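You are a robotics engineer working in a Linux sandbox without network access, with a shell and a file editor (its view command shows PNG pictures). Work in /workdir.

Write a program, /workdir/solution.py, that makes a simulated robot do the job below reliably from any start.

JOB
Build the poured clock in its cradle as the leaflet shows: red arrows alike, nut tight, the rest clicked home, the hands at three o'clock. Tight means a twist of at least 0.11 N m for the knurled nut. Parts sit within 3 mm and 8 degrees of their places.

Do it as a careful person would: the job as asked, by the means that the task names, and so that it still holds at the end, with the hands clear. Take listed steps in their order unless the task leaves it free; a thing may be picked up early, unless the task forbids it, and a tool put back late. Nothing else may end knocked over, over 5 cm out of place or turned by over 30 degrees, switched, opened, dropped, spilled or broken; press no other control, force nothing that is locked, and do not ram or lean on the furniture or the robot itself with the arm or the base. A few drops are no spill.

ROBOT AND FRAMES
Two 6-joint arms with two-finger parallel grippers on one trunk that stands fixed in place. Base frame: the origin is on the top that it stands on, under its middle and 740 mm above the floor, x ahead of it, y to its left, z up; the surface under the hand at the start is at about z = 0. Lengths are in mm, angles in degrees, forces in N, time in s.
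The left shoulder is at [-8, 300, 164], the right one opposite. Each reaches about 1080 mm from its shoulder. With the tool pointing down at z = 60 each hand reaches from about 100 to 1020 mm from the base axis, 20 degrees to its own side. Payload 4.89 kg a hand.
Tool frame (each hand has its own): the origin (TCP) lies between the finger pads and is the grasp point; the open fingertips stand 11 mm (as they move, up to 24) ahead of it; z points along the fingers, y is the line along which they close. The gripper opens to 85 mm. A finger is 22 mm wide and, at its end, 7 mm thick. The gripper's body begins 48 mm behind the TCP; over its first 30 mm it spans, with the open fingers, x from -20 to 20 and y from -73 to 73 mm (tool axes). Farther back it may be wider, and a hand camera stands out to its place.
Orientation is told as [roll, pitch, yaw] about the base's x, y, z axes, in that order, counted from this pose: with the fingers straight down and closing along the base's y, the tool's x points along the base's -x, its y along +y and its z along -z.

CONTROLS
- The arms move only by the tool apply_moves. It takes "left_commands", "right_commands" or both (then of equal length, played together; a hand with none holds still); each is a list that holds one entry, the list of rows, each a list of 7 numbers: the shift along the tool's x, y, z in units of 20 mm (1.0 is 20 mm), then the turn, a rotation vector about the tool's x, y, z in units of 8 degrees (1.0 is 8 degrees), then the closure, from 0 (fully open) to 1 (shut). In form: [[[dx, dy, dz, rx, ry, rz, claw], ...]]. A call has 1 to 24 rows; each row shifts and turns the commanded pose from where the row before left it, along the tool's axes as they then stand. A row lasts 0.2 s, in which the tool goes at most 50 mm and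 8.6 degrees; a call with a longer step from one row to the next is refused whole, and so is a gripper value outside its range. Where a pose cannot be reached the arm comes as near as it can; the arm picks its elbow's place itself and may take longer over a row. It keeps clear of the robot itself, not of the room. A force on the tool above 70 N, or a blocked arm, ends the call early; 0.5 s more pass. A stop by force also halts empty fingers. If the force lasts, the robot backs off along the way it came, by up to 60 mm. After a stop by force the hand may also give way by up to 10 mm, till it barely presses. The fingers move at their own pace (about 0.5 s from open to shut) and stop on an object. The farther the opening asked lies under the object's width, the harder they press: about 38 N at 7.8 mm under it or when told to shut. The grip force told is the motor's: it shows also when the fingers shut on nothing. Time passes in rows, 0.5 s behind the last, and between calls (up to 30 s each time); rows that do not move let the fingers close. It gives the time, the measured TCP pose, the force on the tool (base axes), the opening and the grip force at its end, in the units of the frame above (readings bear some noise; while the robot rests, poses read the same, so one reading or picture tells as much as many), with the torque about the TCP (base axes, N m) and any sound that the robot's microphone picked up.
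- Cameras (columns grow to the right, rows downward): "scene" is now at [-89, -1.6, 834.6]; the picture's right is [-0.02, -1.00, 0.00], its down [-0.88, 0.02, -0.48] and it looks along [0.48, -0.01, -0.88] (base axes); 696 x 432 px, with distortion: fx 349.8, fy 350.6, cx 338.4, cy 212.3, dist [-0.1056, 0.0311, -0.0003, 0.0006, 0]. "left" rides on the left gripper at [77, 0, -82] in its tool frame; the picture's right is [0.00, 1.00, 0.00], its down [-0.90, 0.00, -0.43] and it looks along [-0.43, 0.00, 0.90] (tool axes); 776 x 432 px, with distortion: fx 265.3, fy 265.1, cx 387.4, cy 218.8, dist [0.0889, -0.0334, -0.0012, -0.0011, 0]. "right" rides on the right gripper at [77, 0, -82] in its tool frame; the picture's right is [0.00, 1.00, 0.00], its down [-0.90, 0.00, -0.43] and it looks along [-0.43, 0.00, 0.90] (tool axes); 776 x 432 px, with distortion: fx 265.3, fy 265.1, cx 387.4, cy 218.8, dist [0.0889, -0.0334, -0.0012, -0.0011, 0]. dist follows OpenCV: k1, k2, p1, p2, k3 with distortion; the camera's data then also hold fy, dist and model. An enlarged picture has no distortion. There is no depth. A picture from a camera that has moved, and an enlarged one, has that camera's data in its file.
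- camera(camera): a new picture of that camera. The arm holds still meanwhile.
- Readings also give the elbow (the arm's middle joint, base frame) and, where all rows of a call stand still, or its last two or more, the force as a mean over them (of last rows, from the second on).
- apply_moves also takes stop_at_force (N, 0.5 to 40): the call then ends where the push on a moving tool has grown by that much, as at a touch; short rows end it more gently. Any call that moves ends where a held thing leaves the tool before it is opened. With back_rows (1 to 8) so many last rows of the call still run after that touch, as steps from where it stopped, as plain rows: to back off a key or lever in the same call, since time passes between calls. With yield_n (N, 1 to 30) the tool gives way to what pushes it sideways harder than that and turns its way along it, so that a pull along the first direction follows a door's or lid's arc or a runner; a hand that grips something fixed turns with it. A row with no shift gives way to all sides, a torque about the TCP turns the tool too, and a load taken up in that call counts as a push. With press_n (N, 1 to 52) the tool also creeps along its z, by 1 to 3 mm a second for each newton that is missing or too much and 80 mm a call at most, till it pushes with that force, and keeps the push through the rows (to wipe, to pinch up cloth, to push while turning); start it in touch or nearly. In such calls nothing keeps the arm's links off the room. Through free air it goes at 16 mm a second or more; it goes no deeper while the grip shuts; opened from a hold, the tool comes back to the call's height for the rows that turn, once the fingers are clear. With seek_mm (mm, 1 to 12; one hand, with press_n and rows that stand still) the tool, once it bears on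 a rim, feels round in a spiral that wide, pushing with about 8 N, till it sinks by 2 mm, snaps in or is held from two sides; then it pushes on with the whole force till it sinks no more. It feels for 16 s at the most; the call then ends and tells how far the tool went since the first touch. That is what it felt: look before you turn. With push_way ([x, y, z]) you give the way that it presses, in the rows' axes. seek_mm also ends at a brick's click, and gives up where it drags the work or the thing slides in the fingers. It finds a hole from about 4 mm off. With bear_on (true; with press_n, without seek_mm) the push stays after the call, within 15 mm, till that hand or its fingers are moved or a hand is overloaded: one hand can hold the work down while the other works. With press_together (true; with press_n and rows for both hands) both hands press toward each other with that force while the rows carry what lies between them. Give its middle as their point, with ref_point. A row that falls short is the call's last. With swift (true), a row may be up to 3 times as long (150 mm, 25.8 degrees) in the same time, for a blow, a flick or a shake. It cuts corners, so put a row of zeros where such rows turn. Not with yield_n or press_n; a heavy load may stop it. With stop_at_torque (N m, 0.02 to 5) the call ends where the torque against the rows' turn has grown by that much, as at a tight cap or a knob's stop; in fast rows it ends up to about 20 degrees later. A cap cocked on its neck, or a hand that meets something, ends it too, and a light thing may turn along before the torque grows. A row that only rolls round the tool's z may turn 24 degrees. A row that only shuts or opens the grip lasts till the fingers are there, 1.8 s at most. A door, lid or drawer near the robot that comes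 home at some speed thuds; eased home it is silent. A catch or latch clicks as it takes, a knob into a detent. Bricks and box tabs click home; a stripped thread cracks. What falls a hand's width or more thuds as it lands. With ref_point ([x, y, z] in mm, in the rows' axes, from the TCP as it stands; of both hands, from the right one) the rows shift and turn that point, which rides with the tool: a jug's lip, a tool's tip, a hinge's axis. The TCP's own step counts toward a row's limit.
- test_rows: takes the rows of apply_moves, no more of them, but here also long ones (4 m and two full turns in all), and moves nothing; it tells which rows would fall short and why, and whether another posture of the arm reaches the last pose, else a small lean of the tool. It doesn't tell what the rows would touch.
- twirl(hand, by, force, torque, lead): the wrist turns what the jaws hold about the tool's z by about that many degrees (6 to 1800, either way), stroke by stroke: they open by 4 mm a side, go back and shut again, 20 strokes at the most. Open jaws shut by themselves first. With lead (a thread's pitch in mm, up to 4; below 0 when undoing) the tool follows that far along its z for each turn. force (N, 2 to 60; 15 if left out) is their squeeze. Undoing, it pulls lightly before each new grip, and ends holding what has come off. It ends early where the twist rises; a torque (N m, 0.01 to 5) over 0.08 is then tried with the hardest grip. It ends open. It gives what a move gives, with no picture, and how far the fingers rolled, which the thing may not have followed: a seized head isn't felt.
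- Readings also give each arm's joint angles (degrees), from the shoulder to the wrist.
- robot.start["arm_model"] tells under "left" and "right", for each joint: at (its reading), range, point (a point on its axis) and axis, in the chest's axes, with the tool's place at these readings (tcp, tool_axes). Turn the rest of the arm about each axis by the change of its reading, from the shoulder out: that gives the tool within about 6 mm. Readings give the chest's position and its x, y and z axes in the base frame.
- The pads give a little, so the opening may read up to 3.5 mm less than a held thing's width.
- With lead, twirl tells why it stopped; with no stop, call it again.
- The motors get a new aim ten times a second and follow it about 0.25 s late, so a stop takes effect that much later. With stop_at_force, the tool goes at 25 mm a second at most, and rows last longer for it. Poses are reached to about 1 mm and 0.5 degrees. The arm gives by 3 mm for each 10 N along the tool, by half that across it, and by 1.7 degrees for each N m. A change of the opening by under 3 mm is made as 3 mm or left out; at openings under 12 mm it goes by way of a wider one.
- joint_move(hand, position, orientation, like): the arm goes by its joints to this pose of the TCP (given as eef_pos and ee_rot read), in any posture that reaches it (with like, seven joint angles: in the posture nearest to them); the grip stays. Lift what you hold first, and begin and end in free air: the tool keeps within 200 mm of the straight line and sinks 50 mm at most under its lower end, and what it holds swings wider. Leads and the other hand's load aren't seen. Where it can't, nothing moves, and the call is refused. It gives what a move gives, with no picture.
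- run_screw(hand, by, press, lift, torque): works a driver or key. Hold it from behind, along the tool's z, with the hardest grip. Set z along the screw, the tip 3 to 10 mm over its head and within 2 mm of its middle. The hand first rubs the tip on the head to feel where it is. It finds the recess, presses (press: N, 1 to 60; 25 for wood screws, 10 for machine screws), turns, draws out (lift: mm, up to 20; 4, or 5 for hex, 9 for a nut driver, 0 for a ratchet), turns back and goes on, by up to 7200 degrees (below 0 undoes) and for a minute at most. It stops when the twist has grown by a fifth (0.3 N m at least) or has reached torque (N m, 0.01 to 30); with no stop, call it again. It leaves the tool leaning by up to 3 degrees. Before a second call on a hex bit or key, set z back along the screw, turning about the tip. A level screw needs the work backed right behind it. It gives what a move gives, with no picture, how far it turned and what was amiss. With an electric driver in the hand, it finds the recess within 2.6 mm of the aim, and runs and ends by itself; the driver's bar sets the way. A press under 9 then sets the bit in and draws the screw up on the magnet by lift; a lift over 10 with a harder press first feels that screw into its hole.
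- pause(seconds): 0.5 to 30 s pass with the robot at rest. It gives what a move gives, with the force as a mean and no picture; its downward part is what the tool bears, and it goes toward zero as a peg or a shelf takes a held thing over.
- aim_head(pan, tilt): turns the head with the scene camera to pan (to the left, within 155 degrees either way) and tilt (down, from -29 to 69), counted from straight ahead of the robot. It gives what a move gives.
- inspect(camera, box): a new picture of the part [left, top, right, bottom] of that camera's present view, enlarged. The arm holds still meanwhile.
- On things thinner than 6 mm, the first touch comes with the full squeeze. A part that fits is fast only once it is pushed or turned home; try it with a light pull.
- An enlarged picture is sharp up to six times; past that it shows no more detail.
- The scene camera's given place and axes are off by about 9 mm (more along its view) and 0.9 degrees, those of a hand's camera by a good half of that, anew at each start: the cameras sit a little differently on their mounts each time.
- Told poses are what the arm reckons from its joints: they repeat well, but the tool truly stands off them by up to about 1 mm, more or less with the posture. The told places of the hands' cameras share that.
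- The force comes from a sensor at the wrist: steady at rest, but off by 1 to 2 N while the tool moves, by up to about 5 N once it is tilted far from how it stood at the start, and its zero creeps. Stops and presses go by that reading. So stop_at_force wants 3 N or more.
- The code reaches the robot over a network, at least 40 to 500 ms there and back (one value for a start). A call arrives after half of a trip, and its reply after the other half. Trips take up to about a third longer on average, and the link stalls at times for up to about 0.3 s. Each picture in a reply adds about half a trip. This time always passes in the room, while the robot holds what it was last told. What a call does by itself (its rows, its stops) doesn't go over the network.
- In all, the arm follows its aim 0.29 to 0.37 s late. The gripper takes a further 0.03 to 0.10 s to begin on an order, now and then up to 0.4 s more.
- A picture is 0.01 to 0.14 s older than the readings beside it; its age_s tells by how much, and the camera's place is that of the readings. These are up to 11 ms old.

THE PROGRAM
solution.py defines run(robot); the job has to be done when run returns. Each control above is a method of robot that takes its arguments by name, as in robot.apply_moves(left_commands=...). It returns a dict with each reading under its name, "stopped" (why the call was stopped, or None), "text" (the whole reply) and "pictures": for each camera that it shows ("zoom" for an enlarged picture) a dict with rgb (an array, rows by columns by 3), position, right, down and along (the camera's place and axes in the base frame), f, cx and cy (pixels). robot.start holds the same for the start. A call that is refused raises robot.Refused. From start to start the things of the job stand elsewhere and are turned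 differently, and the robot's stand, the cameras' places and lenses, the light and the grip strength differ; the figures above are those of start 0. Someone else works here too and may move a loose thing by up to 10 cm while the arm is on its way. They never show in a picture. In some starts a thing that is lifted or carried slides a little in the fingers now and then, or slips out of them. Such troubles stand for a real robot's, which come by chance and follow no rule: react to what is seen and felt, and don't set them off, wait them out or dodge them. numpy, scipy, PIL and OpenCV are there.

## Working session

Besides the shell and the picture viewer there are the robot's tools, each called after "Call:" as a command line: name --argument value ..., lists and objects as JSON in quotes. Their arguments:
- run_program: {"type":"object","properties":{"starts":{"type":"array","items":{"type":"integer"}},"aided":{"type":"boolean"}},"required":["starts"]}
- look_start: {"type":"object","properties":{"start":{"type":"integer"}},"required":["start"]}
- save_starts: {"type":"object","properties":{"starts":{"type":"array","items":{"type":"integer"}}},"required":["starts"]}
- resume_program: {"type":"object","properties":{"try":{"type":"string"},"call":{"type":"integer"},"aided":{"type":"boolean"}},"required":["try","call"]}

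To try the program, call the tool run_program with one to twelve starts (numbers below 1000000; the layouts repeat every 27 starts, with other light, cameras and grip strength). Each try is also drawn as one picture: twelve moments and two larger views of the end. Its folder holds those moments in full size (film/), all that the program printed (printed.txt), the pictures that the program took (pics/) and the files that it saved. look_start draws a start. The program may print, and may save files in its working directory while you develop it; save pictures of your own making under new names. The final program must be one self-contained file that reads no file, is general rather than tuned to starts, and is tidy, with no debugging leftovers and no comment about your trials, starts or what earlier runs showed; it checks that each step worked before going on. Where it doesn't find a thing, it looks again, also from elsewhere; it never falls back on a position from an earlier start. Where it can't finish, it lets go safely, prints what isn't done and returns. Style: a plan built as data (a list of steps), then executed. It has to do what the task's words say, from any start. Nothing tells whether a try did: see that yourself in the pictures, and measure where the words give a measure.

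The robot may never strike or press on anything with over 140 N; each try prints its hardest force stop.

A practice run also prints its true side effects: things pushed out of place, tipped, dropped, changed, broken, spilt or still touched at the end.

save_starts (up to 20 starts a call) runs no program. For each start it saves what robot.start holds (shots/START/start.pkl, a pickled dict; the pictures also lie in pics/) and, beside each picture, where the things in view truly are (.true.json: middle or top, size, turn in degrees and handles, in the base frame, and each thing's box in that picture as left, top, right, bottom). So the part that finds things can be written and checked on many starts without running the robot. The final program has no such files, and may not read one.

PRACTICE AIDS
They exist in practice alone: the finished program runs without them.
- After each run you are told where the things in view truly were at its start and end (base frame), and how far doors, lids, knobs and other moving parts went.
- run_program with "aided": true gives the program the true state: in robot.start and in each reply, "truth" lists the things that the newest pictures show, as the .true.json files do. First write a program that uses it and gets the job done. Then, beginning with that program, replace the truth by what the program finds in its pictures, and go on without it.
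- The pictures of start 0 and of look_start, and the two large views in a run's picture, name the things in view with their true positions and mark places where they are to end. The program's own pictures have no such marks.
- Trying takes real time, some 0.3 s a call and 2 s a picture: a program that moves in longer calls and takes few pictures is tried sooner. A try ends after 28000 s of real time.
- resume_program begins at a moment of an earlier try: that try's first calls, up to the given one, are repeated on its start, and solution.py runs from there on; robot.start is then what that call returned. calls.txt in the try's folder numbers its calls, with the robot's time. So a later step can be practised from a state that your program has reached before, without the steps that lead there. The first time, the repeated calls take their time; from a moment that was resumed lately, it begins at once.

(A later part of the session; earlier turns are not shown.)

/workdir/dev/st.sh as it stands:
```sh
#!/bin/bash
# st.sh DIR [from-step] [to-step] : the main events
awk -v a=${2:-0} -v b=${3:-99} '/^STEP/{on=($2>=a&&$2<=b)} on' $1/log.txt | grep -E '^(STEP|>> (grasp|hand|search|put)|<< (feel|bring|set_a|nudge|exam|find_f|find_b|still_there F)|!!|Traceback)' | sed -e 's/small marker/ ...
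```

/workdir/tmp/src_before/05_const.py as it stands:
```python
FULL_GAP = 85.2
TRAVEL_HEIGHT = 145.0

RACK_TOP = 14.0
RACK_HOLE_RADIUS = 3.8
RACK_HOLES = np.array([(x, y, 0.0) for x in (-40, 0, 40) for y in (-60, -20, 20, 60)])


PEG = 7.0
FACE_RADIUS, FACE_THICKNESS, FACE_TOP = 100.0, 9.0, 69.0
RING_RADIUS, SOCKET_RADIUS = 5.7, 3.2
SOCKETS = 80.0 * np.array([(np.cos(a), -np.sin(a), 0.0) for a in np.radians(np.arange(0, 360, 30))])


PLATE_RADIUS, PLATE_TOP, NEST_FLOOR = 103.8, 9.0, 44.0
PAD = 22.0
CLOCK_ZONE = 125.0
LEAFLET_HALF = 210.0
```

```bash
cd /workdir; cat src/00_head.py src/05_const.py src/10_geom.py src/20_parts.py src/25_room.py
```

```text
"""Builds the poured clock in its cradle with two arms and their hand cameras.

Lengths are in mm, angles in degrees, forces in N; positions are in the base frame unless told otherwise.
"""
import heapq
import re
from contextlib import suppress
from copy import copy
from dataclasses import dataclass, replace
from functools import lru_cache
from itertools import count as counter, islice, product

import cv2
import numpy as np
from scipy.optimize import least_squares
from scipy.spatial.distance import cdist
from scipy.spatial.transform import Rotation

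HANDS = ("left", "right")
OTHER = {"left": "right", "right": "left"}
SIDE = {"left": 1.0, "right": -1.0}
UP = np.array([0.0, 0.0, 1.0])


class Trouble(Exception):
    """Something did not work; the step may be tried again."""


class Lost(Trouble):
    """A part has left the fingers."""


FULL_GAP, EMPTY_GAP = 85.2, 0.7
TRAVEL_HEIGHT = 145.0

RACK_TOP = 14.0
RACK_HOLE_RADIUS = 3.8
RACK_HOLES = np.array([(x, y, 0.0) for x in (-40, 0, 40) for y in (-60, -20, 20, 60)])


PEG = 7.0
FACE_RADIUS, FACE_THICKNESS, FACE_TOP = 100.0, 9.0, 69.0
RING_RADIUS, SOCKET_RADIUS = 5.7, 3.2
SOCKETS = 80.0 * np.array([(np.cos(a), -np.sin(a), 0.0) for a in np.radians(np.arange(0, 360, 30))])


PLATE_RADIUS, PLATE_TOP, NEST_FLOOR, NEST_TOP = 103.8, 9.0, 44.0, 50.0
PAD = 22.0
CLOCK_ZONE = 125.0
LEAFLET_HALF = 210.0
# ---------------------------------------------------------------- geometry

def vec(*values):
    return np.array(values, float)


def norm(v):
    return float(np.linalg.norm(v))


def unit(v):
    return np.asarray(v, float) / np.linalg.norm(v)


def at_height(p, z):
    return vec(p[0], p[1], z)


def apart(a, b):
    """Distance as seen from above."""
    return float(np.hypot(a[0] - b[0], a[1] - b[1]))


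def heading(angle):
    return vec(np.cos(np.radians(angle)), np.sin(np.radians(angle)), 0.0)


def bearing(v):
    return float(np.degrees(np.arctan2(v[1], v[0])))


def wrap(angle, period=360.0):
    return (angle + period / 2) % period - period / 2


def turn(axis, angle):
    return Rotation.from_rotvec(unit(axis) * np.radians(angle)).as_matrix()


def turn_between(a, b):
    """The rotation vector (degrees, in the axes of a) that takes frame a to frame b."""
    return Rotation.from_matrix(a.T @ b).as_rotvec(degrees=True)


def angle_about(axis, a, b):
    a, b = a - axis * (a @ axis), b - axis * (b @ axis)
    return float(np.degrees(np.arctan2(np.cross(a, b) @ axis, a @ b)))


def lean_of(axis):
    """Angle between a direction and straight up."""
    return float(np.degrees(np.arccos(np.clip(axis[2], -1, 1))))


def tool_down(yaw):
    """Tool axes with the fingers straight down and the hand camera looking towards yaw."""
    return turn(UP, yaw) @ np.diag([-1.0, 1.0, -1.0])


def tool_axes(yaw, pitch=0.0):
    """As tool_down, with the gripper's body leaning towards yaw by pitch (away from it if negative)."""
    return turn(heading(yaw + 90), pitch) @ tool_down(yaw)


def lean_and_yaw(axes):
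    """Splits tool axes into a rotation vector that leans the tool and the yaw before leaning."""
    back = -axes[:, 2]
    lean = unit(np.cross(UP, back) + 1e-9 * heading(0)) * lean_of(back)
    return lean, bearing(-Rotation.from_rotvec(-lean, degrees=True).apply(axes[:, 0]))


@dataclass
class Pose:
    p: np.ndarray
    R: np.ndarray

    def to_base(self, local):
        return np.asarray(local, float) @ self.R.T + self.p

    def to_local(self, points):
        return (np.asarray(points, float) - self.p) @ self.R

    def shifted(self, shift):
        return Pose(self.p + shift, self.R)

    def backed(self, length):
        return self.shifted(-length * self.R[:, 2])

    def turned(self, rotation, about):
        return Pose(about + rotation @ (self.p - about), rotation @ self.R)

    @property
    def yaw(self):
        return bearing(self.R[:, 0])


def flat_pose(centre, yaw):
    return Pose(np.asarray(centre, float), turn(UP, yaw))


def holding(local, point, axes):
    """The tool pose with these axes that puts a point of the tool on a point of the room."""
    return Pose(point - axes @ local, axes)


def between(start, end, share):
    change = Rotation.from_rotvec(turn_between(start.R, end.R) * share, degrees=True)
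    return Pose(start.p + (end.p - start.p) * share, start.R @ change.as_matrix())


def nearest_on(path, pose):
    """The pose on a path's last stretches that lies nearest to a pose."""
    poses = [between(a, b, share) for a, b in zip(path[-4:], path[-4:][1:]) for share in np.linspace(0, 1, 41)]
    return min(poses, key=lambda on: norm(on.p - pose.p) + norm(turn_between(on.R, pose.R)))


# ---------------------------------------------------------------- the parts

def circle(radius, count=36):
    angles = np.linspace(0, 2 * np.pi, count, endpoint=False)
    return radius * np.stack([np.cos(angles), np.sin(angles), np.zeros(count)], 1)


def lathe(*profile):
    return np.concatenate([circle(radius) + z * UP for radius, z in profile])


def slab(top, *edge):
    return np.array([(x, side * y, z) for x, y in edge for side in (-1, 1) for z in (0, top)], float)


@dataclass(eq=False)
class Kind:
    """A kind of part, upright as in the clock: convex pieces, and round edges as (radius, height, side they face)."""

    name: str
    colour: str
    pieces: list
    rims: list
    width: float
    height: float
    tilts: tuple
    symmetry: int = 0
    count: int = 1

    @property
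    def points(self):
        return np.concatenate(self.pieces)

    @property
    def middle(self):
        return (self.points.min(0) + self.points.max(0)) / 2

    @property
    def reach(self):
        return float(np.linalg.norm(self.points - self.middle, axis=1).max())


def marker(name, colour, radius, tilts, count):
    pieces = [lathe((radius, 0), (radius, 8.1), (radius - 1.4, 9.5)), lathe((3, 0), (3, -6), (2, -PEG))]
    rims = [(radius - 1.4, 9.5, 1), (radius, 0, -1), (2.5, 0.5 - PEG, -1)]
    return Kind(name, colour, pieces, rims, 2 * radius, 9.5, tilts, count=count)


def pointer(name, hole, tail, *blade):
    pieces = [lathe((8, 0), (8, 6.5)), slab(2, *blade), slab(2, (-18, tail), (0, tail))]
    rims = [(8, 6.5, 1), (hole, 6.5, 1), (hole, 0, -1)]
    return Kind(name, "white", pieces, rims, 16, 6.5, (0, 180, 65, -65, 100, -100), symmetry=1)


SMALL = marker("small marker", "silver", 6.5, (90, 0, 180, 60), 8)
LARGE = marker("large marker", "gold", 9.0, (0, 90, 180, 45), 4)
NUT = Kind("nut", "gold", [lathe((9.8, 0), (9.8, 8))], [(4.2, 8, 1), (9.8, 8, 1), (4.2, 0, -1)], 20, 8, (0, 90))
WASHER = Kind("washer", "silver", [lathe((12, 0), (12, 3))], [(4.2, 3, 1), (12, 3, 1)], 24, 3, (0, 22, 38))
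CAP = Kind("cap", "gold", [lathe((6, 0), (6, 6), (5.5, 7.6), (4.2, 8.9), (2.2, 9.7), (0.1, 10))], [(1.8, 0, -1), (6, 0, -1)], 12, 10, (0, 90, 180))
HOUR_HAND = pointer("hour hand", 2.8, 4.0, (0, 3.3), (35, 7.5), (50, 0.6))
MINUTE_HAND = pointer("minute hand", 1.8, 3.6, (0, 3.2), (50, 5.5), (70, 0.8))
MOVEMENT = Kind("movement", "black", [slab(16, (-28, 27), (-27, 28), (27, 28), (28, 27)), lathe((3.9, 16), (3.9, 38)),
                                      lathe((2.6, 38), (2.6, 45)), lathe((1.7, 45), (1.7, 56.5))], [], 56, 16, (0, 90, 123), symmetry=4)
STRANGER = Kind("other kit's cap", "gold", [lathe((8, 0), (8, 7), (7.3, 9), (5.6, 10.6), (3, 11.6), (0.1, 12))], [], 16, 12, (0,))
MARKERS, POINTERS = [SMALL, LARGE], [HOUR_HAND, MINUTE_HAND]
SMALL_KINDS = [*MARKERS, NUT, WASHER, CAP, STRANGER]
KIT = [MOVEMENT, WASHER, NUT, *MARKERS, *POINTERS, CAP]


# ---------------------------------------------------------------- the room

@dataclass(eq=False)
class Solid:
    """A prism along its frame's z: a box of these half sizes, widened all round by a radius."""

    pose: Pose
    half: np.ndarray
    radius: float = 0.0

    @classmethod
    def box(cls, frame, *spans):
        spans = np.array(spans, float)
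        return cls(Pose(frame.to_base(spans.mean(1)), frame.R), np.ptp(spans, axis=1) / 2)

    @classmethod
    def rod(cls, frame, x, y, radius, *span):
        return replace(cls.box(frame, (x, x), (y, y), span), radius=radius)

    @classmethod
    def round(cls, frame, piece):
        """The solid round a convex piece of a part."""
        low, high = piece.min(0), piece.max(0)
        if len(piece) >= len(circle(1)):
            return cls.rod(frame, 0, 0, high[0], low[2], high[2])
        return cls.box(frame, *zip(low, high))

    @property
    def top(self):
        return self.pose.p[2] + self.half[2]

    @property
    def corners(self):
        corners = np.array(list(product((-1, 1), repeat=3))) * self.half
        return self.pose.to_base((corners[:, None] + circle(self.radius, 16)).reshape(-1, 3))

    def distance(self, points):
        x, y, z = np.moveaxis(np.abs(self.pose.to_local(points)) - self.half, -1, 0)
        flat = np.hypot(np.maximum(x, 0), np.maximum(y, 0)) + np.minimum(np.maximum(x, y), 0) - self.radius
        return np.hypot(np.maximum(flat, 0), np.maximum(z, 0)) + np.minimum(np.maximum(flat, z), 0)


def clearance(solids, points):
    """For each point, the distance to the nearest solid."""
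    least = np.full(np.shape(points)[:-1], 1000.0)
    for solid in solids:
        least = np.minimum(least, solid.distance(points))
    return least


def clearances(solids, points, shifts, most=6.0):
    """For each shift of a cloud of points, its distance to the nearest solid, as far as that is under most."""
    middle = shifts.mean(0)
    spread, least = np.linalg.norm(shifts - middle, axis=1).max(), np.full(len(shifts), most)
    for solid in solids:
        close = points[solid.distance(points + middle) < spread + most]
        least = np.minimum(least, solid.distance(shifts[:, None] + close).min(1, initial=most))
    return least


def swept(solids, points, shift=0 * UP):
    """The least distance from any solid of points that are moved along a straight line."""
    return clearances(solids, points, np.linspace(0 * UP, shift, int(norm(shift) / 6) + 1)).min()


@dataclass(eq=False)
class Thing:
    """A loose part as last seen."""

    kind: Kind
    pose: Pose
    fit: float = 0.0
    sure: bool = False

    @property
    def middle(self):
        return self.pose.to_base(self.kind.middle)

    @property
    def tilt(self):
        return lean_of(self.pose.R[:, 2])

    @property
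    def foot(self):
        return float(self.pose.to_base(self.kind.points)[:, 2].min())

    @property
    def solids(self):
        return [Solid.round(self.pose, piece) for piece in self.kind.pieces]


def leaflet_at(foot, half_width):
    """The space that a leaflet takes up as it leans back from the middle of its foot."""
    return Solid.box(Pose(foot.p, foot.R @ turn(heading(90), 36)), (-4, 200), (-half_width, half_width), (0, 330))


class Room:
    """What stands on the table: floors that parts may lie on, walls that they may not, and the parts."""

    def __init__(self, rack, cradle, arms):
        rack, here = Pose(at_height(rack.p, 0), rack.R), flat_pose(np.zeros(3), 0)
        self.rack, self.cradle = rack, cradle
        self.face = None
        self.things = []
        self.table = Solid.box(here, (-2000, 2000), (-2000, 2000), (-50, 0))
        self.bars = [Solid.box(rack, (x - 14, x + 14), (y - 4, y + 4), (0, 12))
                     for x, y in ((95, 50), (95, 8), (145, 50), (145, -9.5), (95, -55))]
        self.stands = [Solid.box(rack, (-60, 60), (-80, 80), (0, RACK_TOP)), Solid.box(rack, (60, 176), (-80, 80), (0, 4)),
                       Solid.box(rack, (-60, 0), (-180, -80), (0, 4)), Solid.rod(cradle, 0, 0, PLATE_RADIUS, 0, PLATE_TOP)]
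        self.leaflet = leaflet_at(flat_pose(cradle.to_base(vec(160, 0, 0)), cradle.yaw), 330)
        self.other_leaflet = leaflet_at(flat_pose(cradle.to_base(vec(180, -900, 0)), cradle.yaw), 255)
        self.back_wall = Solid.box(cradle, (405, 500), (-1500, 1500), (0, 1200))
        self.robot = [Solid.rod(here, 0, 0, 52, 0, 900)] + [Solid.rod(here, *arm.base[:2], 77, 0, 200) for arm in arms]
        nest = ((-34, -16), NEST_TOP), ((-16, 16), NEST_FLOOR), ((16, 34), NEST_TOP)
        self.cradle_parts = ([Solid.box(cradle, (-34, 34), span, (0, top)) for span, top in nest]
                             + [Solid.rod(cradle, *89 * heading(angle)[:2], 5, 0, 60) for angle in range(-15, 345, 60)]
                             + [Solid.rod(cradle, -30, y, 3.5, 0, 12) for y in (-62, 62)])
        self.drying_block = []
        self.fitted = []

    @property
    def disc(self):
        return [Solid.rod(self.face, 0, 0, FACE_RADIUS, -FACE_THICKNESS, 0)] if self.face else []

    @property
    def floors(self):
        """Highest first."""
        return sorted([self.table, *self.stands, *self.bars, *self.disc], key=lambda solid: -solid.top)

    @property
    def walls(self):
        fitted = [solid for thing in self.fitted for solid in thing.solids]
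        return [*self.tall, *self.robot, *self.cradle_parts, *self.drying_block, *self.disc, *fitted]

    @property
    def tall(self):
        return [self.leaflet, self.other_leaflet, self.back_wall]

    @property
    def pointers(self):
        return [thing for thing in self.things if thing.kind in POINTERS]

    def shift_face(self, face):
        """Notes that the face has moved a little with the markers in it."""
        for marker in (thing for thing in self.fitted if thing.kind in MARKERS):
            marker.pose = Pose(face.to_base(self.face.to_local(marker.pose.p)), marker.pose.R)
        self.face = face

    def explains(self, thing):
        """Whether what looks like another loose part is a marker in its socket, or the hub of a hand that fits better."""
        if thing.kind in POINTERS:
            return any(other.fit > thing.fit and norm(other.pose.p - thing.pose.p) < 6 for other in self.pointers)
        return any(other.kind in MARKERS and other.solids[0].distance(thing.middle) < 1.5 for other in self.fitted)

    def note_fitted(self, thing):
        self.fitted.append(thing)
        self.things = [other for other in self.things if self.still_loose([other.kind])]

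    def still_loose(self, kinds):
        """Those of some kinds of which not all parts are in the clock yet."""
        return [kind for kind in kinds if sum(thing.kind is kind for thing in self.fitted) < kind.count]

    @property
    def complete(self):
        """Whether every part of the kit has been seen or fitted."""
        return all(sum(thing.kind is kind for thing in self.things + self.fitted) >= kind.count for kind in KIT)

    def within(self, point):
        """Whether a point lies in the part of the table where the job's parts can be."""
        x, y, _ = self.cradle.to_local(point)
        return point[0] > -90 and x < 260 and -600 < y < 480

    def others(self, thing):
        """The loose parts without whatever is noted at a part's place."""
        return [other for other in self.things if thing is None or norm(other.middle - thing.middle) > 8]

    def forget(self, thing):
        self.things = self.others(thing)

    def add(self, thing):
        self.forget(thing)
        self.things.append(thing)
        return thing

    def obstacles(self, but=None):
        return self.floors + self.walls + [solid for thing in self.others(but) for solid in thing.solids]

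    def level(self, point):
        """The height of the highest floor under a point, or just over it."""
        return next(floor.top for floor in self.floors
                    if floor.top < point[2] + 20 and floor.distance(at_height(point, floor.top - 0.5)) <= 0)

    def hidden(self, eye, points):
        """The share of some points that walls hide from an eye."""
        sights = points[:, None] + (eye - points)[:, None] * np.linspace(0.02, 0.8, 40)[:, None]
        walls = [wall for wall in self.walls if wall.distance(points[0]) < 200]
        return float(np.mean(clearance(walls, sights).min(1) < 0.5))
```

```bash
cd /workdir && cat src/35_spot.py
```

```text
def blueness(rgb):
    tone = shades(rgb)
    return tone[..., 2] - tone[..., 0]


def face_from_markers(view, face):
    """Refines the face's pose on the large markers, which are the least blue places near their sockets; or None."""
    heads = []
    for socket in SOCKETS[::3]:
        plan = Plan(view, Pose(face.to_base(socket + 7 * UP), face.R), 24, 0.4)
        heads.append(peak_near(plan, disc_mean(np.clip(-blueness(plan.rgb), -0.4, 0.0), 9.2 / plan.step), plan.frame.p, 12))
    twelve, three, six, nine = heads
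    found = flat_pose(at_height(np.mean(heads, 0), face.p[2]), bearing(twelve - six + np.cross(UP, three - nine)))
    return found if max(map(apart, heads, found.to_base(SOCKETS[::3]))) < 2.5 else None


def cradle_in(view, around, half, step=3.0):
    """Rough centre of the cradle: a bluish plate with a pale nest in it and the pale table round it."""
    plan = Plan(view, around, half, step)
    tone = blueness(plan.rgb)
    response = disc_mean(tone, 98 / step, 60 / step) - np.maximum(disc_mean(tone, 24 / step), disc_mean(tone, 125 / step, 110 / step))
    return plan.points[np.unravel_index(response.argmax(), response.shape)] if response.max() > 0.15 else None


def nest_yaw(view, rough):
    """Refines the cradle's yaw on the outer and inner edges of the nest's corners."""
    def tones(yaw, off):
        side = [(way * along, reach + off, NEST_TOP) for reach in (28.8, 34) for along in np.arange(18, reach - 1, 0.5) for way in (-1, 1)]
        return shades(view.sample(np.concatenate([flat_pose(rough.p, yaw + angle).to_base(side) for angle in range(0, 360, 90)])))

    def contrast(yaw):
        return sum(np.tanh(np.linalg.norm(tones(yaw, off) - tones(yaw, -off), axis=-1) / 0.4).mean() for off in (0.5, 1, 1.5))

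    return max(rough.yaw + np.arange(-10, 10.1, 0.2), key=contrast)


def cradle_from(view, around):
    """The cradle's pose from the rim of its plate, its red arrow and its nest, or None."""
    centre = cradle_in(view, flat_pose(around, 0), 170)
    if centre is None:
        return None
    for reach in (24, 4):
        centre, radius, share = fit_circle(view, flat_pose(centre, 0), PLATE_RADIUS, -1, reach, blueness)
    plan = Plan(view, flat_pose(centre, 0), 105, 0.5)
    red = cv2.GaussianBlur(redness(plan.rgb), (0, 0), 1) * (np.abs(np.linalg.norm(plan.points - centre, axis=-1) - 86) < 16)
    arrow = plan.points[red > 0.65 * red.max()]
    if share < 0.55 or abs(radius - PLATE_RADIUS) > 1.5 or red.max() < 0.45 or len(arrow) < 50 or arrow.std(0).max() > 9:
        return None
    rough = flat_pose(at_height(centre, 0), bearing(arrow.mean(0) - centre))
    return flat_pose(rough.p, nest_yaw(view, rough))


def leaflet_in(view, around):
    """The middle of the leaflet's foot, where the table's yellow ends along a line of its width, or None."""
    plan = Plan(view, around, (70, 320), 2.0)
    tone = cv2.GaussianBlur(blueness(plan.rgb), (0, 0), 1)
    paper = np.clip((tone - np.median(tone[:10])) / 0.2, 0, 1) * plan.seen
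    step = np.zeros_like(paper)
    step[8:-2] = paper[10:] - (paper[6:-4] + paper[:-10]) / 2
    foot, score = match_pattern(plan, step, np.outer(np.linspace(-LEAFLET_HALF, LEAFLET_HALF, 85), heading(90)), range(-8, 9))
    return foot if score > 0.85 else None


def blade_in(view, kind, hub):
    """By how much the white blade of a clock's hand is turned away from the x of its hub's frame, or None."""
    corners = kind.pieces[1][3::4]
    along = np.arange(16, corners[-1, 0] - 3)
    edge = np.column_stack([along, np.interp(along, *corners[:, :2].T), np.full(len(along), 2)])

    def whiteness(angle, wider):
        points = np.concatenate([(edge + (0, wider, 0)) * (1, side, 1) for side in (-1, 1)])
        return shades(view.sample(flat_pose(hub.p, hub.yaw + angle).to_base(points))) @ (2, 0, -1)

    angles = np.arange(-45, 45.1, 0.5)
    scores = np.array([np.tanh((whiteness(angle, -1.5) - whiteness(angle, 1.5)) / 0.15).mean() for angle in angles])
    return float(angles[scores > 0.9 * scores.max()].mean()) if scores.max() > 0.6 else None


# ---------------------------------------------------------------- finding the loose parts

LEAST_FIT = {SMALL: 0.42, HOUR_HAND: 0.38, MINUTE_HAND: 0.38, MOVEMENT: 0.42, WASHER: 0.66}


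def covered(plan, view, solids, margin):
    """Where solids stand in front of a plan's plane."""
    mask = np.zeros(plan.seen.shape, np.uint8)
    for solid in solids:
        corners = solid.corners
        corners[:, 2] = np.minimum(corners[:, 2], view.camera.p[2] - 20)
        pixels = plan.pixel(view.on_level(corners, plan.frame.p[2]))[:, ::-1]
        cv2.fillConvexPoly(mask, cv2.convexHull(pixels.round().astype(np.int32)), 1)
    return cv2.distanceTransform(1 - mask, cv2.DIST_L2, 3) <= margin / plan.step


def standing_out(tones):
    """From 0 to 1: how much each place differs from nearly all of a ring round it, as a part does and an edge does not."""
    distances = []
    for dx, dy, _ in circle(15, 24):
        shifted = cv2.warpAffine(tones, np.float32([[1, 0, dx], [0, 1, dy]]), tones.shape[1::-1], borderMode=cv2.BORDER_REPLICATE)
        distances.append(((tones - shifted) ** 2).sum(-1))
    return cv2.medianBlur(np.minimum(np.sqrt(np.partition(distances, 4, axis=0)[4]), 0.3), 5) / 0.3


@dataclass
class Blob:
    """Something that may be a part: where its line of sight passes, what it could be, and along which way it lies."""

    point: np.ndarray
    kinds: list
    yaws: list = None


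class Sweep:
    """A picture searched, over the table or over the face, for places that have the size and the colour of a part."""

    def __init__(self, view, centre, walls):
        self.view = view
        self.plan = Plan(view, flat_pose(centre + 8 * UP, 0), 260, 1.2)
        self.free = (cv2.erode(self.plan.seen.astype(np.uint8), np.ones((7, 7))) > 0) & ~covered(self.plan, view, walls, 2)
        self.tones = tones_of(self.plan.rgb)
        self.black = self.unusual = np.zeros(self.free.shape, np.float32)

    def against(self, ground):
        """Brightness, yellowness and redness over those of some ground."""
        return np.moveaxis(self.tones - np.median(self.tones[ground if ground.any() else self.plan.seen], 0), -1, 0)

    @classmethod
    def of_table(cls, view, centre, room, own):
        sweep = cls(view, at_height(centre, 0), room.walls + own)
        bright, yellow, red = sweep.against(sweep.free & ~covered(sweep.plan, view, room.stands, 5))
        pale = (yellow > -0.9) & (bright > -0.5) & ((yellow < -0.18) & (red < -0.02) | (bright > 0.12))
        sweep.black = np.float32((bright < -0.18) & (yellow < -0.3))
        sweep.unusual = standing_out(sweep.tones) * (pale | (yellow > 0.3))
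        return sweep

    @classmethod
    def of_face(cls, view, room, own):
        rings = [Solid.rod(room.face, x, y, RING_RADIUS - 2, -1, 0) for x, y, _ in SOCKETS]
        standing = [solid for thing in room.fitted for solid in thing.solids if solid.top > FACE_TOP]
        sweep = cls(view, room.face.p, standing + rings + own)
        sweep.free &= covered(sweep.plan, view, room.disc, 0)
        yellower = sweep.against(sweep.free)[1]
        way_to_grey = yellower / np.maximum(yellower - sweep.tones[..., 1], 0.5)
        sweep.unusual = standing_out(sweep.tones) * np.clip((way_to_grey - 0.62) / 0.15, 0, 1) * (sweep.tones[..., 2] < 0.85)
        return sweep

    def peak(self, response, least):
        cell = np.unravel_index(response.argmax(), response.shape)
        return cell if response[cell] > least else None

    def misses(self, thing):
        """Whether a part's place is in plain sight and empty."""
        spot = self.view.on_level(thing.middle, self.plan.frame.p[2])
        near = np.linalg.norm(self.plan.points - spot, axis=-1) < min(thing.kind.reach, 20)
        signs = self.black if thing.kind is MOVEMENT else self.unusual
        return (-12 < thing.foot - self.plan.frame.p[2] < 20 and apart(spot, self.plan.frame.p) < 200
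                and self.free[near].all() and signs[near].mean() < 0.15)

    def hide(self, solids):
        self.free &= ~covered(self.plan, self.view, solids, 3)

    def blobs(self, faintest):
        """Yields, for one place after the other, the blobs that it could belong to."""
        boxes = disc_mean(self.black * self.free, 22, 6) - disc_mean(self.black, 50, 42)
        while (cell := self.peak(boxes, 0.4)) is not None:
            yield [Blob(self.plan.points[cell], [MOVEMENT])]
            boxes *= self.away_from(cell) > 60
        untried = np.ones(self.free.shape, bool)
        while (cell := self.peak(untried * self.strength(), faintest)) is not None:
            yield self.long_blob(cell) + [Blob(self.plan.points[cell], SMALL_KINDS)]
            untried &= self.away_from(cell) > 14

    def away_from(self, cell):
        return np.linalg.norm(self.plan.points - self.plan.points[cell], axis=-1)

    def strength(self):
        unusual = np.float32(self.unusual * self.free)
        return disc_mean(unusual, 4.5) + 0.1 * disc_mean(unusual, 8)

    def long_blob(self, cell):
        """The pale stretch that a place belongs to, if it is as long and as narrow as a hand of the clock."""
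        near = self.away_from(cell) < 7
        alike = np.linalg.norm(self.tones - np.percentile(self.tones[near], (80, 30, 30), axis=0).diagonal(), axis=-1) < 0.25
        labels = cv2.connectedComponents(alike.astype(np.uint8))[1]
        points = self.plan.points[labels == np.bincount(labels[near], alike[near]).argmax()]
        axes = np.linalg.eigh(np.cov(points.T, bias=True))[1].T
        along = points @ axes[2]
        if not 50 < np.ptp(along) < 105 or np.ptp(points @ axes[1]) > 26:
            return []
        yaws = bearing(axes[2]) + np.add.outer((0, 180), np.arange(-6, 7, 3)).ravel()
        return [Blob(points[[along.argmin(), along.argmax()]].mean(0), POINTERS, yaws)]


def supported(room, kind, pose, view):
    """The poses along a part's line of sight in which it rests on a floor, or a washer on a hand of the clock."""
    middle, points = pose.to_base(kind.middle), pose.to_base(kind.points)
    foot, poses = points[:, 2].min(), []
    ledges = [solid for thing in room.pointers if kind is WASHER and thing.tilt < 15 for solid in thing.solids]
    for floor in room.floors + ledges:
        shift = view.on_level(middle, middle[2] + floor.top - foot) - middle
        low = points[points[:, 2] < foot + 1] + shift
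        low = np.concatenate([low, (low + low.mean(0)) / 2, [low.mean(0)]])
        if floor.distance(low).min() < 1.5 and clearance(room.floors, points + shift).min() > -3:
            if not any(abs(other.p[2] - pose.p[2] - shift[2]) < 0.1 for other in poses):
                poses.append(pose.shifted(shift))
    return poses


def identify(room, views, blob, leniency):
    """The part that fits a blob best in pictures from one or more places; None if no part fits well."""
    best = None
    for _ in range(3):
        best = max([*filter(None, [best]), *fits_near(room, views, blob)], key=lambda thing: thing.fit, default=None)
        if not best or norm(views[0].on_level(best.middle, blob.point[2]) - blob.point) < 0.45 * best.kind.reach:
            break
        blob = replace(blob, point=best.middle)
    return best if best and best.fit + leniency > LEAST_FIT.get(best.kind, 0.62) and not room.explains(best) else None


def fits_near(room, views, blob):
    """Parts whose outlines fit the pictures close to a blob."""
    spot = views[0].on_level(blob.point, room.level(blob.point) + 6) - 6 * UP
    reach = max(kind.reach for kind in blob.kinds) + 11
    scale = max(1.0, reach / 36)
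    rough = [Patch(view, spot + 6 * UP, reach + 4 * i, 0.5 * scale) for i, view in enumerate(views)]
    gold = max(patch.gold for patch in rough)
    guesses = []
    for kind in room.still_loose(blob.kinds):
        if kind.colour == "gold" and gold < 0.04 or kind.colour == "silver" and gold > 0.25:
            continue
        for tilt in kind.tilts:
            yaws = yaws_of(kind, tilt) if blob.yaws is None else blob.yaws
            fits = [slide_to_fit(kind, resting(kind, tilt, yaw, spot), rough[0], 8 * scale ** 2) for yaw in yaws]
            for _, pose in sorted(fits, key=lambda fit: -fit[0])[:3]:
                guesses += [(fit_of(kind, on, rough) - unlikeliness(kind, tilt), kind, tilt, on)
                            for on in supported(room, kind, pose, views[0])]
    guesses = sorted(guesses, key=lambda guess: -guess[0])[:6 if blob.yaws is None else 6 * len(views)]
    things = []
    for _, kind, tilt, pose in guesses:
        fine = [Patch(view, pose.to_base(kind.middle), reach - 3, 0.28 * scale) for view in views]
        fit, pose = refine(kind, pose, fine, slack_of(kind, tilt, len(views)))
        thing = Thing(kind, pose, fit - unlikeliness(kind, tilt) / len(views), len(views) > 1)
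        if abs(thing.tilt - abs(tilt)) < 20 + 15 * (kind in POINTERS) and any(in_plain_sight(room, thing, view) for view in views):
            things.append(thing)
    return [thing for thing in things if thing.kind not in POINTERS or blade_agrees(thing, views)]


def in_plain_sight(room, thing, view):
    """Whether a picture shows all of a part, and not the red arrow or a stand's edge that looks like a washer."""
    edge_on = thing.kind is WASHER and unit(thing.pose.to_local(view.camera.p))[2] < 0.5
    arrow = redness(view.sample(thing.middle[None, None])).max() > 0.7
    return view.shows(thing.pose.to_base(thing.kind.points)).all() and not (edge_on or arrow or room.hidden(view.camera.p, thing.middle[None]))


def blade_agrees(thing, views):
    """Whether a blade goes on to 65 mm only for the minute hand, and shows no step at the hub if its flat side is up."""
    def line(*spans):
        return thing.pose.to_base(np.outer(np.concatenate(spans), heading(0)) + 2 * UP * (thing.tilt < 90))

    blade, neck = line(range(30, 65)), line(range(-14, -4), range(5, 15))
    tones = [tones_of(view.sample(blade[None]))[0] for view in views if view.shows(blade).all()]
    step = max(np.ptp(shades(view.sample(neck[None])).mean(-1)) for view in views)
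    goes_on = [norm(tone[:10].mean(0) - tone[-10:].mean(0)) < 0.2 for tone in tones]
    return (thing.kind is MINUTE_HAND) in goes_on and (thing.tilt < 135 or step < 0.15)


def unlikeliness(kind, tilt):
    """What is taken off the fit of an attitude in which a part seldom comes to rest."""
    return 0.0 if tilt == kind.tilts[0] or kind is WASHER else 0.07 if tilt % 90 else 0.04


def slack_of(kind, tilt, views):
    if kind in POINTERS and views > 1:
        return vec(5, 5, 3, 10, 10, 30)
    return vec(5, 5, 1, 8, 8, 30) if tilt % 90 else vec(5, 5, 0.3, 1, 1, 30)
```

```bash
cd /workdir && cat src/45_scout.py; W=170 dev/st.sh runs/044_start119 21 22
```

```text
# ---------------------------------------------------------------- looking for things

class Scout:
    """Takes the hand cameras round the table and keeps the model of the room up to date."""

    HIGH = [vec(10, 0, 245)]
    OVER_CLOCK = [vec(45, 0, 170)]
    ASKANCE = [vec(25, 0, 110)]
    CLOSE = [vec(25, -50, 100), vec(25, 50, 100)]

    def __init__(self, rig):
        self.rig = rig
        self.room = None
        self.rounds = self.vain_searches = 0
        self.side = 0.0
        self.leads = []
        self.nothing_at = []

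    def overview(self, tilt):
        """A picture of the table from the head, with the arms out of its way."""
        rig = self.rig
        for hand in HANDS:
            rig.park(hand)
        rig.call("aim_head", pan=0, tilt=tilt)
        rig.lens["scene"] = View.of(rig.call("camera", camera="scene")["pictures"]["scene"])
        return rig.look("scene", vec(330, 0, 0), 1.7)

    def find_fixtures(self):
        """Finds rack and cradle, and on the way how the hand cameras truly sit."""
        for tilt in (64, 58, 69):
            view = self.overview(tilt)
            rack = rack_in(view, flat_pose(vec(300, -100, RACK_TOP), 0), (220, 380), 1.4)[0]
            if rack is not None:
                break
        else:
            raise Trouble("the rack does not show")
        rack = Pose(at_height(rack.p, RACK_TOP), rack.R)
        centre = cradle_in(view, flat_pose(at_height(rack.to_base(vec(30, 230, 0)), PLATE_TOP), 0), 90)
        rig, sightings = self.rig, []
        rig.tall = Room(rack, flat_pose(at_height(centre, 0), rack.yaw), []).tall
        for hand in HANDS:
            rig.park(OTHER[hand])
            sightings += self.sight_rack(hand, rack)
        mounts, rack = adjust_mounts(sightings, rack)
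        rig.correction.update(mounts)
        self.room = Room(rack, flat_pose(at_height(centre, 0), rack.yaw), rig.arms.values())
        cradles = []
        for yaw in (90, -90, 0, 180):
            hand, _ = self.stand_over(at_height(centre, 50), self.OVER_CLOCK, yaw)
            cradles += filter(None, [cradle_from(rig.look(hand, centre, 1.2), centre)])
            if len(cradles) == 2:
                self.room = Room(rack, between(*cradles, 0.5), rig.arms.values())
                return self.find_leaflet()
        raise Trouble("the cradle does not show clearly")

    def find_leaflet(self):
        """Narrows the space that is kept clear for the leaflet to where it truly stands."""
        rig, room = self.rig, self.room
        around = flat_pose(room.cradle.to_base(vec(190, -25, 0)), room.cradle.yaw)
        for back, aside in ((135, 0), (190, 40), (100, -40)):
            hand, _ = self.stand_over(around.to_base(vec(-back, aside, 75)), self.OVER_CLOCK)
            if foot := leaflet_in(rig.look(hand, around.p, 1.1), around):
                room.leaflet = leaflet_at(foot, LEAFLET_HALF + 6)
                break
        rig.tall = room.tall

    def sight_rack(self, hand, rack):
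        sightings = []
        for yaw, pitch, height in ((90, 0, 135), (0, 0, 110), (0, 20, 140), (-90, 0, 135), (-180, 0, 110),
                                   (-45, 0, 120), (45, 20, 150), (135, -20, 120), (-135, 20, 150)):
            pose = holding(vec(45, 0, height), rack.p, tool_axes(yaw * SIDE[hand], pitch))
            path = len(sightings) < 5 and self.rig.arms[hand].can_take(pose) and self.rig.route(hand, pose)
            if path:
                self.rig.follow(hand, path, rest=2)
                view = self.rig.look(hand, rack.p, 1.7)
                holes = rack_sighting(view, rack)
                sightings += [(hand, view, *holes)] if holes else []
        if len(sightings) < 3:
            raise Trouble(f"the {hand} camera does not see the rack's holes")
        return sightings

    def stand_over(self, point, offsets, yaw=0.0):
        """Brings a hand to the first of some poses that have a point at these offsets, in as plain sight as can be."""
        rig, choices = self.rig, []
        for (rank, hand), pitch, swing in product(enumerate(rig.by_nearness(point)), (0, 20, 40, -20, -36), range(-180, 180, 30)):
            poses = [holding(offset, point, tool_axes(yaw + swing, pitch)) for offset in offsets]
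            hidden = max(self.room.hidden(rig.camera_at(hand, pose).camera.p, point + circle(5, 6)) for pose in poses)
            choices.append((1500 * hidden + 350 * rank + max(3.5 * pitch, -10 * pitch) + abs(swing), hand, poses))
        choices.sort(key=lambda choice: choice[0])
        for _, hand, poses in islice((choice for choice in choices if self.suits(*choice[1:])), 16):
            rig.park(OTHER[hand])
            if path := rig.route(hand, poses[0], poses[1:]):
                rig.follow(hand, path, rest=2)
                return hand, poses
        raise Trouble(f"no camera gets a view of {point.round()}")

    def suits(self, hand, poses):
        solids, points = self.room.walls + [self.room.table], hand_skin(round(self.rig.gap(hand)), 10)
        return all(self.rig.reaches(hand, pose, solids) and clearance(solids, pose.to_base(points)).min() > 15 for pose in poses)

    def find_face(self):
        """Measures the face where it was last seen, else wherever it is near the cradle."""
        room = self.room
        places = [room.face.p] if room.face else []
        places += [room.cradle.to_base(vec(x, y, FACE_TOP)) for x, y in ((20, 260), (-120, 330), (60, 420), (0, 0), (-120, -150), (60, -250))]
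        for place, yaw in product(places, (0, -60)):
            known = room.face is not None and place is room.face.p
            hand, _ = self.stand_over(place, self.OVER_CLOCK, yaw)
            view = self.rig.look(hand, place, 1.3 if known else 1.0)
            rough = face_in(view, flat_pose(place, 0), 130 if known else 240, 1.0 if known else 1.3)
            if rough is None:
                continue
            if apart(rough.p, place) > 25 or not known:
                hand, _ = self.stand_over(rough.p, self.OVER_CLOCK, yaw)
                view = self.rig.look(hand, rough.p, 1.3)
            face, rings = face_from_rings([view], rough)
            if rings >= 6 and (face := by_arrow(view, face)):
                room.face = face
                return face
        raise Trouble("the face is nowhere to be seen")

    def find_face_by_markers(self):
        """Measures the face in the cradle by its four large markers."""
        hand, _ = self.stand_over(self.room.face.p, self.OVER_CLOCK, self.side)
        face = face_from_markers(self.rig.look(hand, self.room.face.p, 1.3), self.room.face)
        if face is None:
            raise Trouble("the large markers do not all show in their places")
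        self.room.shift_face(face)
        return face

    def find_socket(self, hand, point):
        """Where a socket is now, as the face can turn a little on the shaft and with the movement in its nest."""
        face, ring = self.room.face, ring_near(self.rig.look(hand, point, 3.0), flat_pose(point, 0))
        if ring is None:
            return point
        self.room.shift_face(face.turned(turn(UP, bearing(ring - face.p) - bearing(point - face.p)), face.p))
        return ring

    def find_blade(self, hand, kind, hub):
        """By how much a hand of the clock is turned away from a pose over the face; None if it does not show."""
        return blade_in(self.rig.look(hand, hub.to_base(vec(30, 0, 0)), 2.0), kind, hub)

    def scan(self, hand, centre, zoom, reach=400.0, faintest=0.5):
        """Brings the list of loose parts up to date for what a hand's camera sees from where it is."""
        rig, room = self.rig, self.room
        view, own = rig.look(hand, centre, zoom), [Solid.box(rig.pose(hand), *spans) for spans in fingers(rig.gap(hand))]
        on_face = centre[2] > FACE_TOP - 3
        sweep = Sweep.of_face(view, room, own) if on_face else Sweep.of_table(view, centre, room, own)
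        room.things = [thing for thing in room.things if not sweep.misses(thing)]
        for thing in room.things:
            sweep.hide(thing.solids)
        for blobs in sweep.blobs(faintest):
            point, kinds = blobs[0].point, room.still_loose([kind for blob in blobs for kind in blob.kinds])
            if not kinds or not room.within(point) or apart(point, centre) > reach:
                continue
            size = 2 * max(kind.reach for kind in kinds) + 45
            close = rig.look(hand, point, np.clip(1.63 * norm(point - view.camera.p) / size, 1, 6))
            for blob in blobs:
                if thing := identify(room, [close], blob, 0.025 * min(self.vain_searches, 2)):
                    room.add(thing)
                    sweep.hide(thing.solids)
                    break

    def survey_spots(self):
        """Places to look at, one round over the table; each round looks from another side and between the last."""
        cradle, odd = self.room.cradle.p, self.rounds % 2
        rows = [(cradle[0] + 90 - 60 * odd, (130, -110, -380)), (cradle[0] - 120 - 60 * odd, (-380, -110, 130))]
        spots = [vec(x, cradle[1] + y + (130 * odd if y > 0 else -60 * odd), 0) for x, ys in rows for y in ys]
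        return spots + [vec(50 - 50 * odd, 170, 0), vec(50 - 50 * odd, -170, 0)]

    def survey(self, done=lambda: False):
        """Goes once round the table, or until what is wanted has turned up."""
        yaw, spots = (0, 100, -100, 180)[self.rounds % 4], self.survey_spots()
        self.rounds += not done()
        for spot in sorted(spots, key=lambda spot: self.rig.by_nearness(spot)[0]):
            if done():
                return
            try:
                hand, _ = self.stand_over(spot, self.HIGH, yaw)
            except Trouble:
                continue
            self.scan(hand, spot, 1.4)

    def look_round(self, point, yaws):
        """Scans a place from several sides."""
        for yaw in yaws:
            with suppress(Trouble):
                hand, _ = self.stand_over(at_height(point, max(point[2], 50)), self.OVER_CLOCK, yaw)
                self.scan(hand, point, 1.2)

    def look_under_face(self, done):
        """Scans the cradle's plate slantwise between the posts, until what is wanted has turned up."""
        for angle in range(15, 360, 60):
            spot = self.room.cradle.to_base(62 * heading(angle) + (PLATE_TOP + 6) * UP)
            with suppress(Trouble):
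                if not done():
                    self.scan(self.stand_over(spot, self.ASKANCE, angle + 180)[0], spot, 2.2, 70, faintest=0.25)

    def examine(self, thing):
        """Looks closely from two sides at a part and at what lies round it; None if it is not there."""
        rig, room, middle = self.rig, self.room, thing.middle
        long = thing.kind not in SMALL_KINDS
        side = self.side + 110 * self.letdowns(thing)
        hand, poses = self.stand_over(middle, [offset + long * 30 * UP for offset in self.CLOSE], side)
        zoom = 2.2 if long else 4.0
        views = [rig.look(hand, middle, zoom)]
        rig.move(hand, poses[1], rest=2)
        views.append(rig.look(hand, middle, zoom))
        room.forget(thing)
        kinds = [MOVEMENT] if thing.kind is MOVEMENT else POINTERS if long else SMALL_KINDS
        blob = Blob(middle, kinds, thing.pose.yaw + np.arange(-8, 9, 4) if kinds is POINTERS else None)
        mirrors_table = thing.kind.colour == "silver" and thing.foot < RACK_TOP
        found = identify(room, views[::-1], blob, 0.14 if mirrors_table else 0.04 + 0.05 * min(self.letdowns(thing), 2))
        if found:
            room.add(found)
        else:
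            self.nothing_at.append(middle)
        self.scan(hand, middle, 1.2, thing.kind.reach + 70 if found else 400)
        return found and room.add(found)

    def letdowns(self, thing):
        """How often a close look or the fingers have found nothing where a part now seems to be."""
        return sum(norm(point - thing.middle) < 10 for point in self.nothing_at)

    def still_there(self, hand, thing):
        """Whether a hand's camera sees a part where it was measured, or at least cannot tell."""
        kind, view = thing.kind, self.rig.look(hand, thing.middle, 4.0 if thing.kind in SMALL_KINDS else 2.0)
        if self.room.hidden(view.camera.p, thing.middle + circle(3, 4)):
            return True
        patch = Patch(view, thing.middle, kind.reach + 8, 0.28 * max(1.0, kind.reach / 25))
        fit, pose = refine(kind, thing.pose, [patch], vec(2, 2, 0.3, 1, 1, 10))
        return fit > 0.7 * thing.fit and norm(pose.to_base(kind.middle) - thing.middle) < 2

    def each(self, wanted):
        """Yields the wanted ones of the parts that are known, one after the other and freshly measured."""
        done = []
        for _ in range(16):
            things = [thing for thing in self.room.things
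                      if wanted(thing) and thing not in done and self.letdowns(thing) < 3 + self.vain_searches]
            if not things:
                return
            done.append(min(things, key=lambda thing: (self.letdowns(thing), thing.sure, -thing.fit)))
            try:
                done.append(self.examine(done[-1]))
            except Trouble:
                continue
            if done[-1] and wanted(done[-1]):
                yield done[-1]

    def search(self, kind):
        """Looks for a part of a kind: where one was lost, among those that may have been mistaken, then all round."""
        def known():
            return any(thing.kind is kind and not self.letdowns(thing) for thing in self.room.things)

        while self.leads and not known():
            lead = self.leads.pop()
            for place in [at_height(lead, 0), self.room.face.p][::1 if apart(lead, self.room.face.p) > FACE_RADIUS else -1]:
                self.look_round(place, (yaw for yaw in (self.side, self.side + 150) if not known()))
        if not known():
            list(self.each(lambda thing: not thing.sure and thing.kind.colour == kind.colour and not known()))
        self.survey(known)
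        self.look_round(self.room.face.p, [self.side] * (not known()))
        if apart(self.room.face.p, self.room.cradle.p) < 20:
            self.look_under_face(known)
        if not known():
            self.vain_searches += 1
            ledges = [thing.pose.to_base(vec(x, 0, 7)) for thing in self.room.pointers for x in (0, 36) if kind is WASHER]
            self.room.things += [Thing(kind, flat_pose(ledge, 0)) for ledge in ledges]


STEP 21 1303 click the hour hand on, pointing at three real3817 cpu532
ex hour hand [410.1 -79.8 17.3] t2 b-91 fit0.57 33s
>> grasp right hour hand [410.1 -79.8 17.3] t2 b-91 fit0.57 w16.0 gap25 skew0.0 lean0 held[-1.1 0.0 25.5] at[410.3 -64.8 40.0]
!! the fingers did not get hold of the hour hand
ex hour hand [414.5 -80.9 17.3] t3 b-94 fit0.52 27s
>> grasp right hour hand [414.5 -80.9 17.3] t3 b-94 fit0.52 w16.0 gap25 skew0.0 lean0 held[-4.1 -0.0 25.5] at[415.4 -69.0 40.1]
!! the fingers did not get hold of the hour hand
ex hour hand [418.0 -80.8 17.1] t2 b-94 fit0.51 25s
<< set_aside False 0s
<< nudge True 23s
>> search hour hand
ex hour hand [384.3 -72.9 8.7] t5 b-89 fit0.78 36s
<< set_aside False 1s
<< nudge True 30s
>> search hour hand
ex hour hand [384.5 -72.6 9.4] t6 b-89 fit0.76 23s
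<< set_aside False 1s
ex minute hand [459.6 -89.8 16.6] t1 b-90 fit0.84 22s
>> grasp right minute hand [459.6 -89.8 16.6] t1 b-90 fit0.84 w16.0 gap25 skew0.0 lean0 held[-0.0 -0.0 24.3] at[459.7 -63.8 37.8]
>> put_down right
!! a part slipped out of the fingers
ex hour hand [384.9 -72.5 7.9] t2 b-89 fit0.78 28s
<< set_aside False 1s
<< nudge False 4s
>> search hour hand
ex hour hand [384.7 -72.6 8.1] t2 b-89 fit0.78 25s
<< set_aside False 1s
<< nudge False 7s
>> search hour hand
ex hour hand [384.7 -72.5 7.5] t1 b-89 fit0.79 27s
<< set_aside False 1s
<< nudge False 6s
>> search hour hand
ex hour hand [384.6 -72.8 8.5] t1 b-89 fit0.78 26s
<< set_aside False 1s
<< nudge False 7s
>> search hour hand
ex hour hand [385.0 -72.4 7.5] t1 b-89 fit0.79 26s
<< set_aside False 1s
<< nudge False 4s
>> search hour hand
ex hour hand [384.7 -72.9 8.4] t2 b-89 fit0.78 24s
<< set_aside False 1s
<< nudge False 7s
>> search hour hand
ex hour hand [384.7 -72.7 8.6] t2 b-89 fit0.78 27s
<< set_aside False 1s
<< nudge False 6s
>> search hour hand
ex hour hand [384.8 -72.6 8.0] t2 b-89 fit0.79 27s
<< set_aside False 1s
<< nudge False 6s
>> search hour hand
!! found no hour hand that can be picked up
ex hour hand [384.5 -72.7 9.6] t3 b-89 fit0.77 24s
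<< set_aside False 1s
<< nudge False 6s
>> search hour hand
ex hour hand [384.6 -72.8 9.7] t4 b-89 fit0.78 24s
<< set_aside False 1s
<< nudge False 7s
>> search hour hand
ex hour hand [384.5 -72.8 9.0] t4 b-89 fit0.78 24s
<< set_aside False 1s
<< nudge False 8s
>> search hour hand
ex hour hand [384.6 -72.7 9.6] t3 b-89 fit0.77 25s
<< set_aside False 1s
<< nudge False 7s
>> search hour hand
ex hour hand [384.5 -72.5 8.4] t4 b-89 fit0.78 25s
<< set_aside False 1s
<< nudge True 31s
>> search hour hand
ex hour hand [385.1 -74.3 9.1] t3 b-89 fit0.79 23s
<< set_aside False 1s
<< nudge False 5s
>> search hour hand
ex hour hand [385.0 -74.2 9.9] t4 b-89 fit0.77 25s
<< set_aside False 1s
<< nudge False 5s
>> search hour hand
ex hour hand [385.0 -74.2 9.5] t3 b-89 fit0.76 26s
<< set_aside False 1s
<< nudge False 4s
>> search hour hand
!! found no hour hand that can be picked up
ex hour hand [384.7 -74.0 8.6] t3 b-89 fit0.77 24s
<< set_aside False 1s
<< nudge False 8s
>> search hour hand
ex hour hand [384.8 -74.1 8.2] t4 b-89 fit0.77 27s
<< set_aside False 1s
<< nudge False 4s
>> search hour hand
ex hour hand [384.9 -74.2 8.5] t3 b-89 fit0.76 25s
<< set_aside False 1s
<< nudge False 6s
>> search hour hand
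ex hour hand [384.8 -74.2 8.8] t4 b-89 fit0.76 26s
<< set_aside False 1s
<< nudge False 5s
>> search hour hand
ex hour hand [384.8 -74.2 8.7] t3 b-89 fit0.76 25s
<< set_aside False 1s
<< nudge False 5s
>> search hour hand
ex hour hand [384.6 -74.2 8.1] t3 b-89 fit0.77 27s
<< set_aside False 1s
<< nudge False 5s
>> search hour hand
ex hour hand [384.7 -74.0 8.4] t4 b-89 fit0.77 25s
<< set_aside False 1s
<< nudge False 5s
>> search hour hand
ex hour hand [384.8 -74.1 8.3] t4 b-89 fit0.77 25s
<< set_aside False 1s
<< nudge False 6s
>> search hour hand
!! found no hour hand that can be picked up
ex hour hand [384.7 -74.2 9.2] t0 b-89 fit0.76 31s
<< set_aside False 1s
<< nudge False 9s
>> search hour hand
ex hour hand [384.8 -74.1 9.1] t1 b-89 fit0.76 33s
<< set_aside False 1s
<< nudge False 6s
>> search hour hand
ex hour hand [384.8 -74.0 9.3] t0 b-89 fit0.77 33s
<< set_aside False 1s
<< nudge False 6s
>> search hour hand
ex hour hand [384.8 -74.2 8.6] t0 b-89 fit0.77 31s
<< set_aside False 1s
<< nudge False 4s
>> search hour hand
ex hour hand [384.9 -74.0 9.1] t0 b-89 fit0.77 32s
<< set_aside False 1s
<< nudge False 5s
>> search hour hand
ex hour hand [384.7 -74.2 8.6] t0 b-89 fit0.77 31s
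<< set_aside False 1s
<< nudge False 7s
>> search hour hand
ex hour hand [384.7 -74.3 8.5] t0 b-89 fit0.77 33s
<< set_aside False 1s
<< nudge False 5s
>> search hour hand
ex hour hand [384.8 -74.2 8.9] t0 b-89 fit0.77 28s
<< set_aside False 1s
<< nudge False 5s
>> search hour hand
!! found no hour hand that can be picked up
ex hour hand [384.9 -74.2 8.6] t5 b-89 fit0.77 28s
<< set_aside False 1s
<< nudge False 5s
>> search hour hand
Traceback (most recent call last):
```

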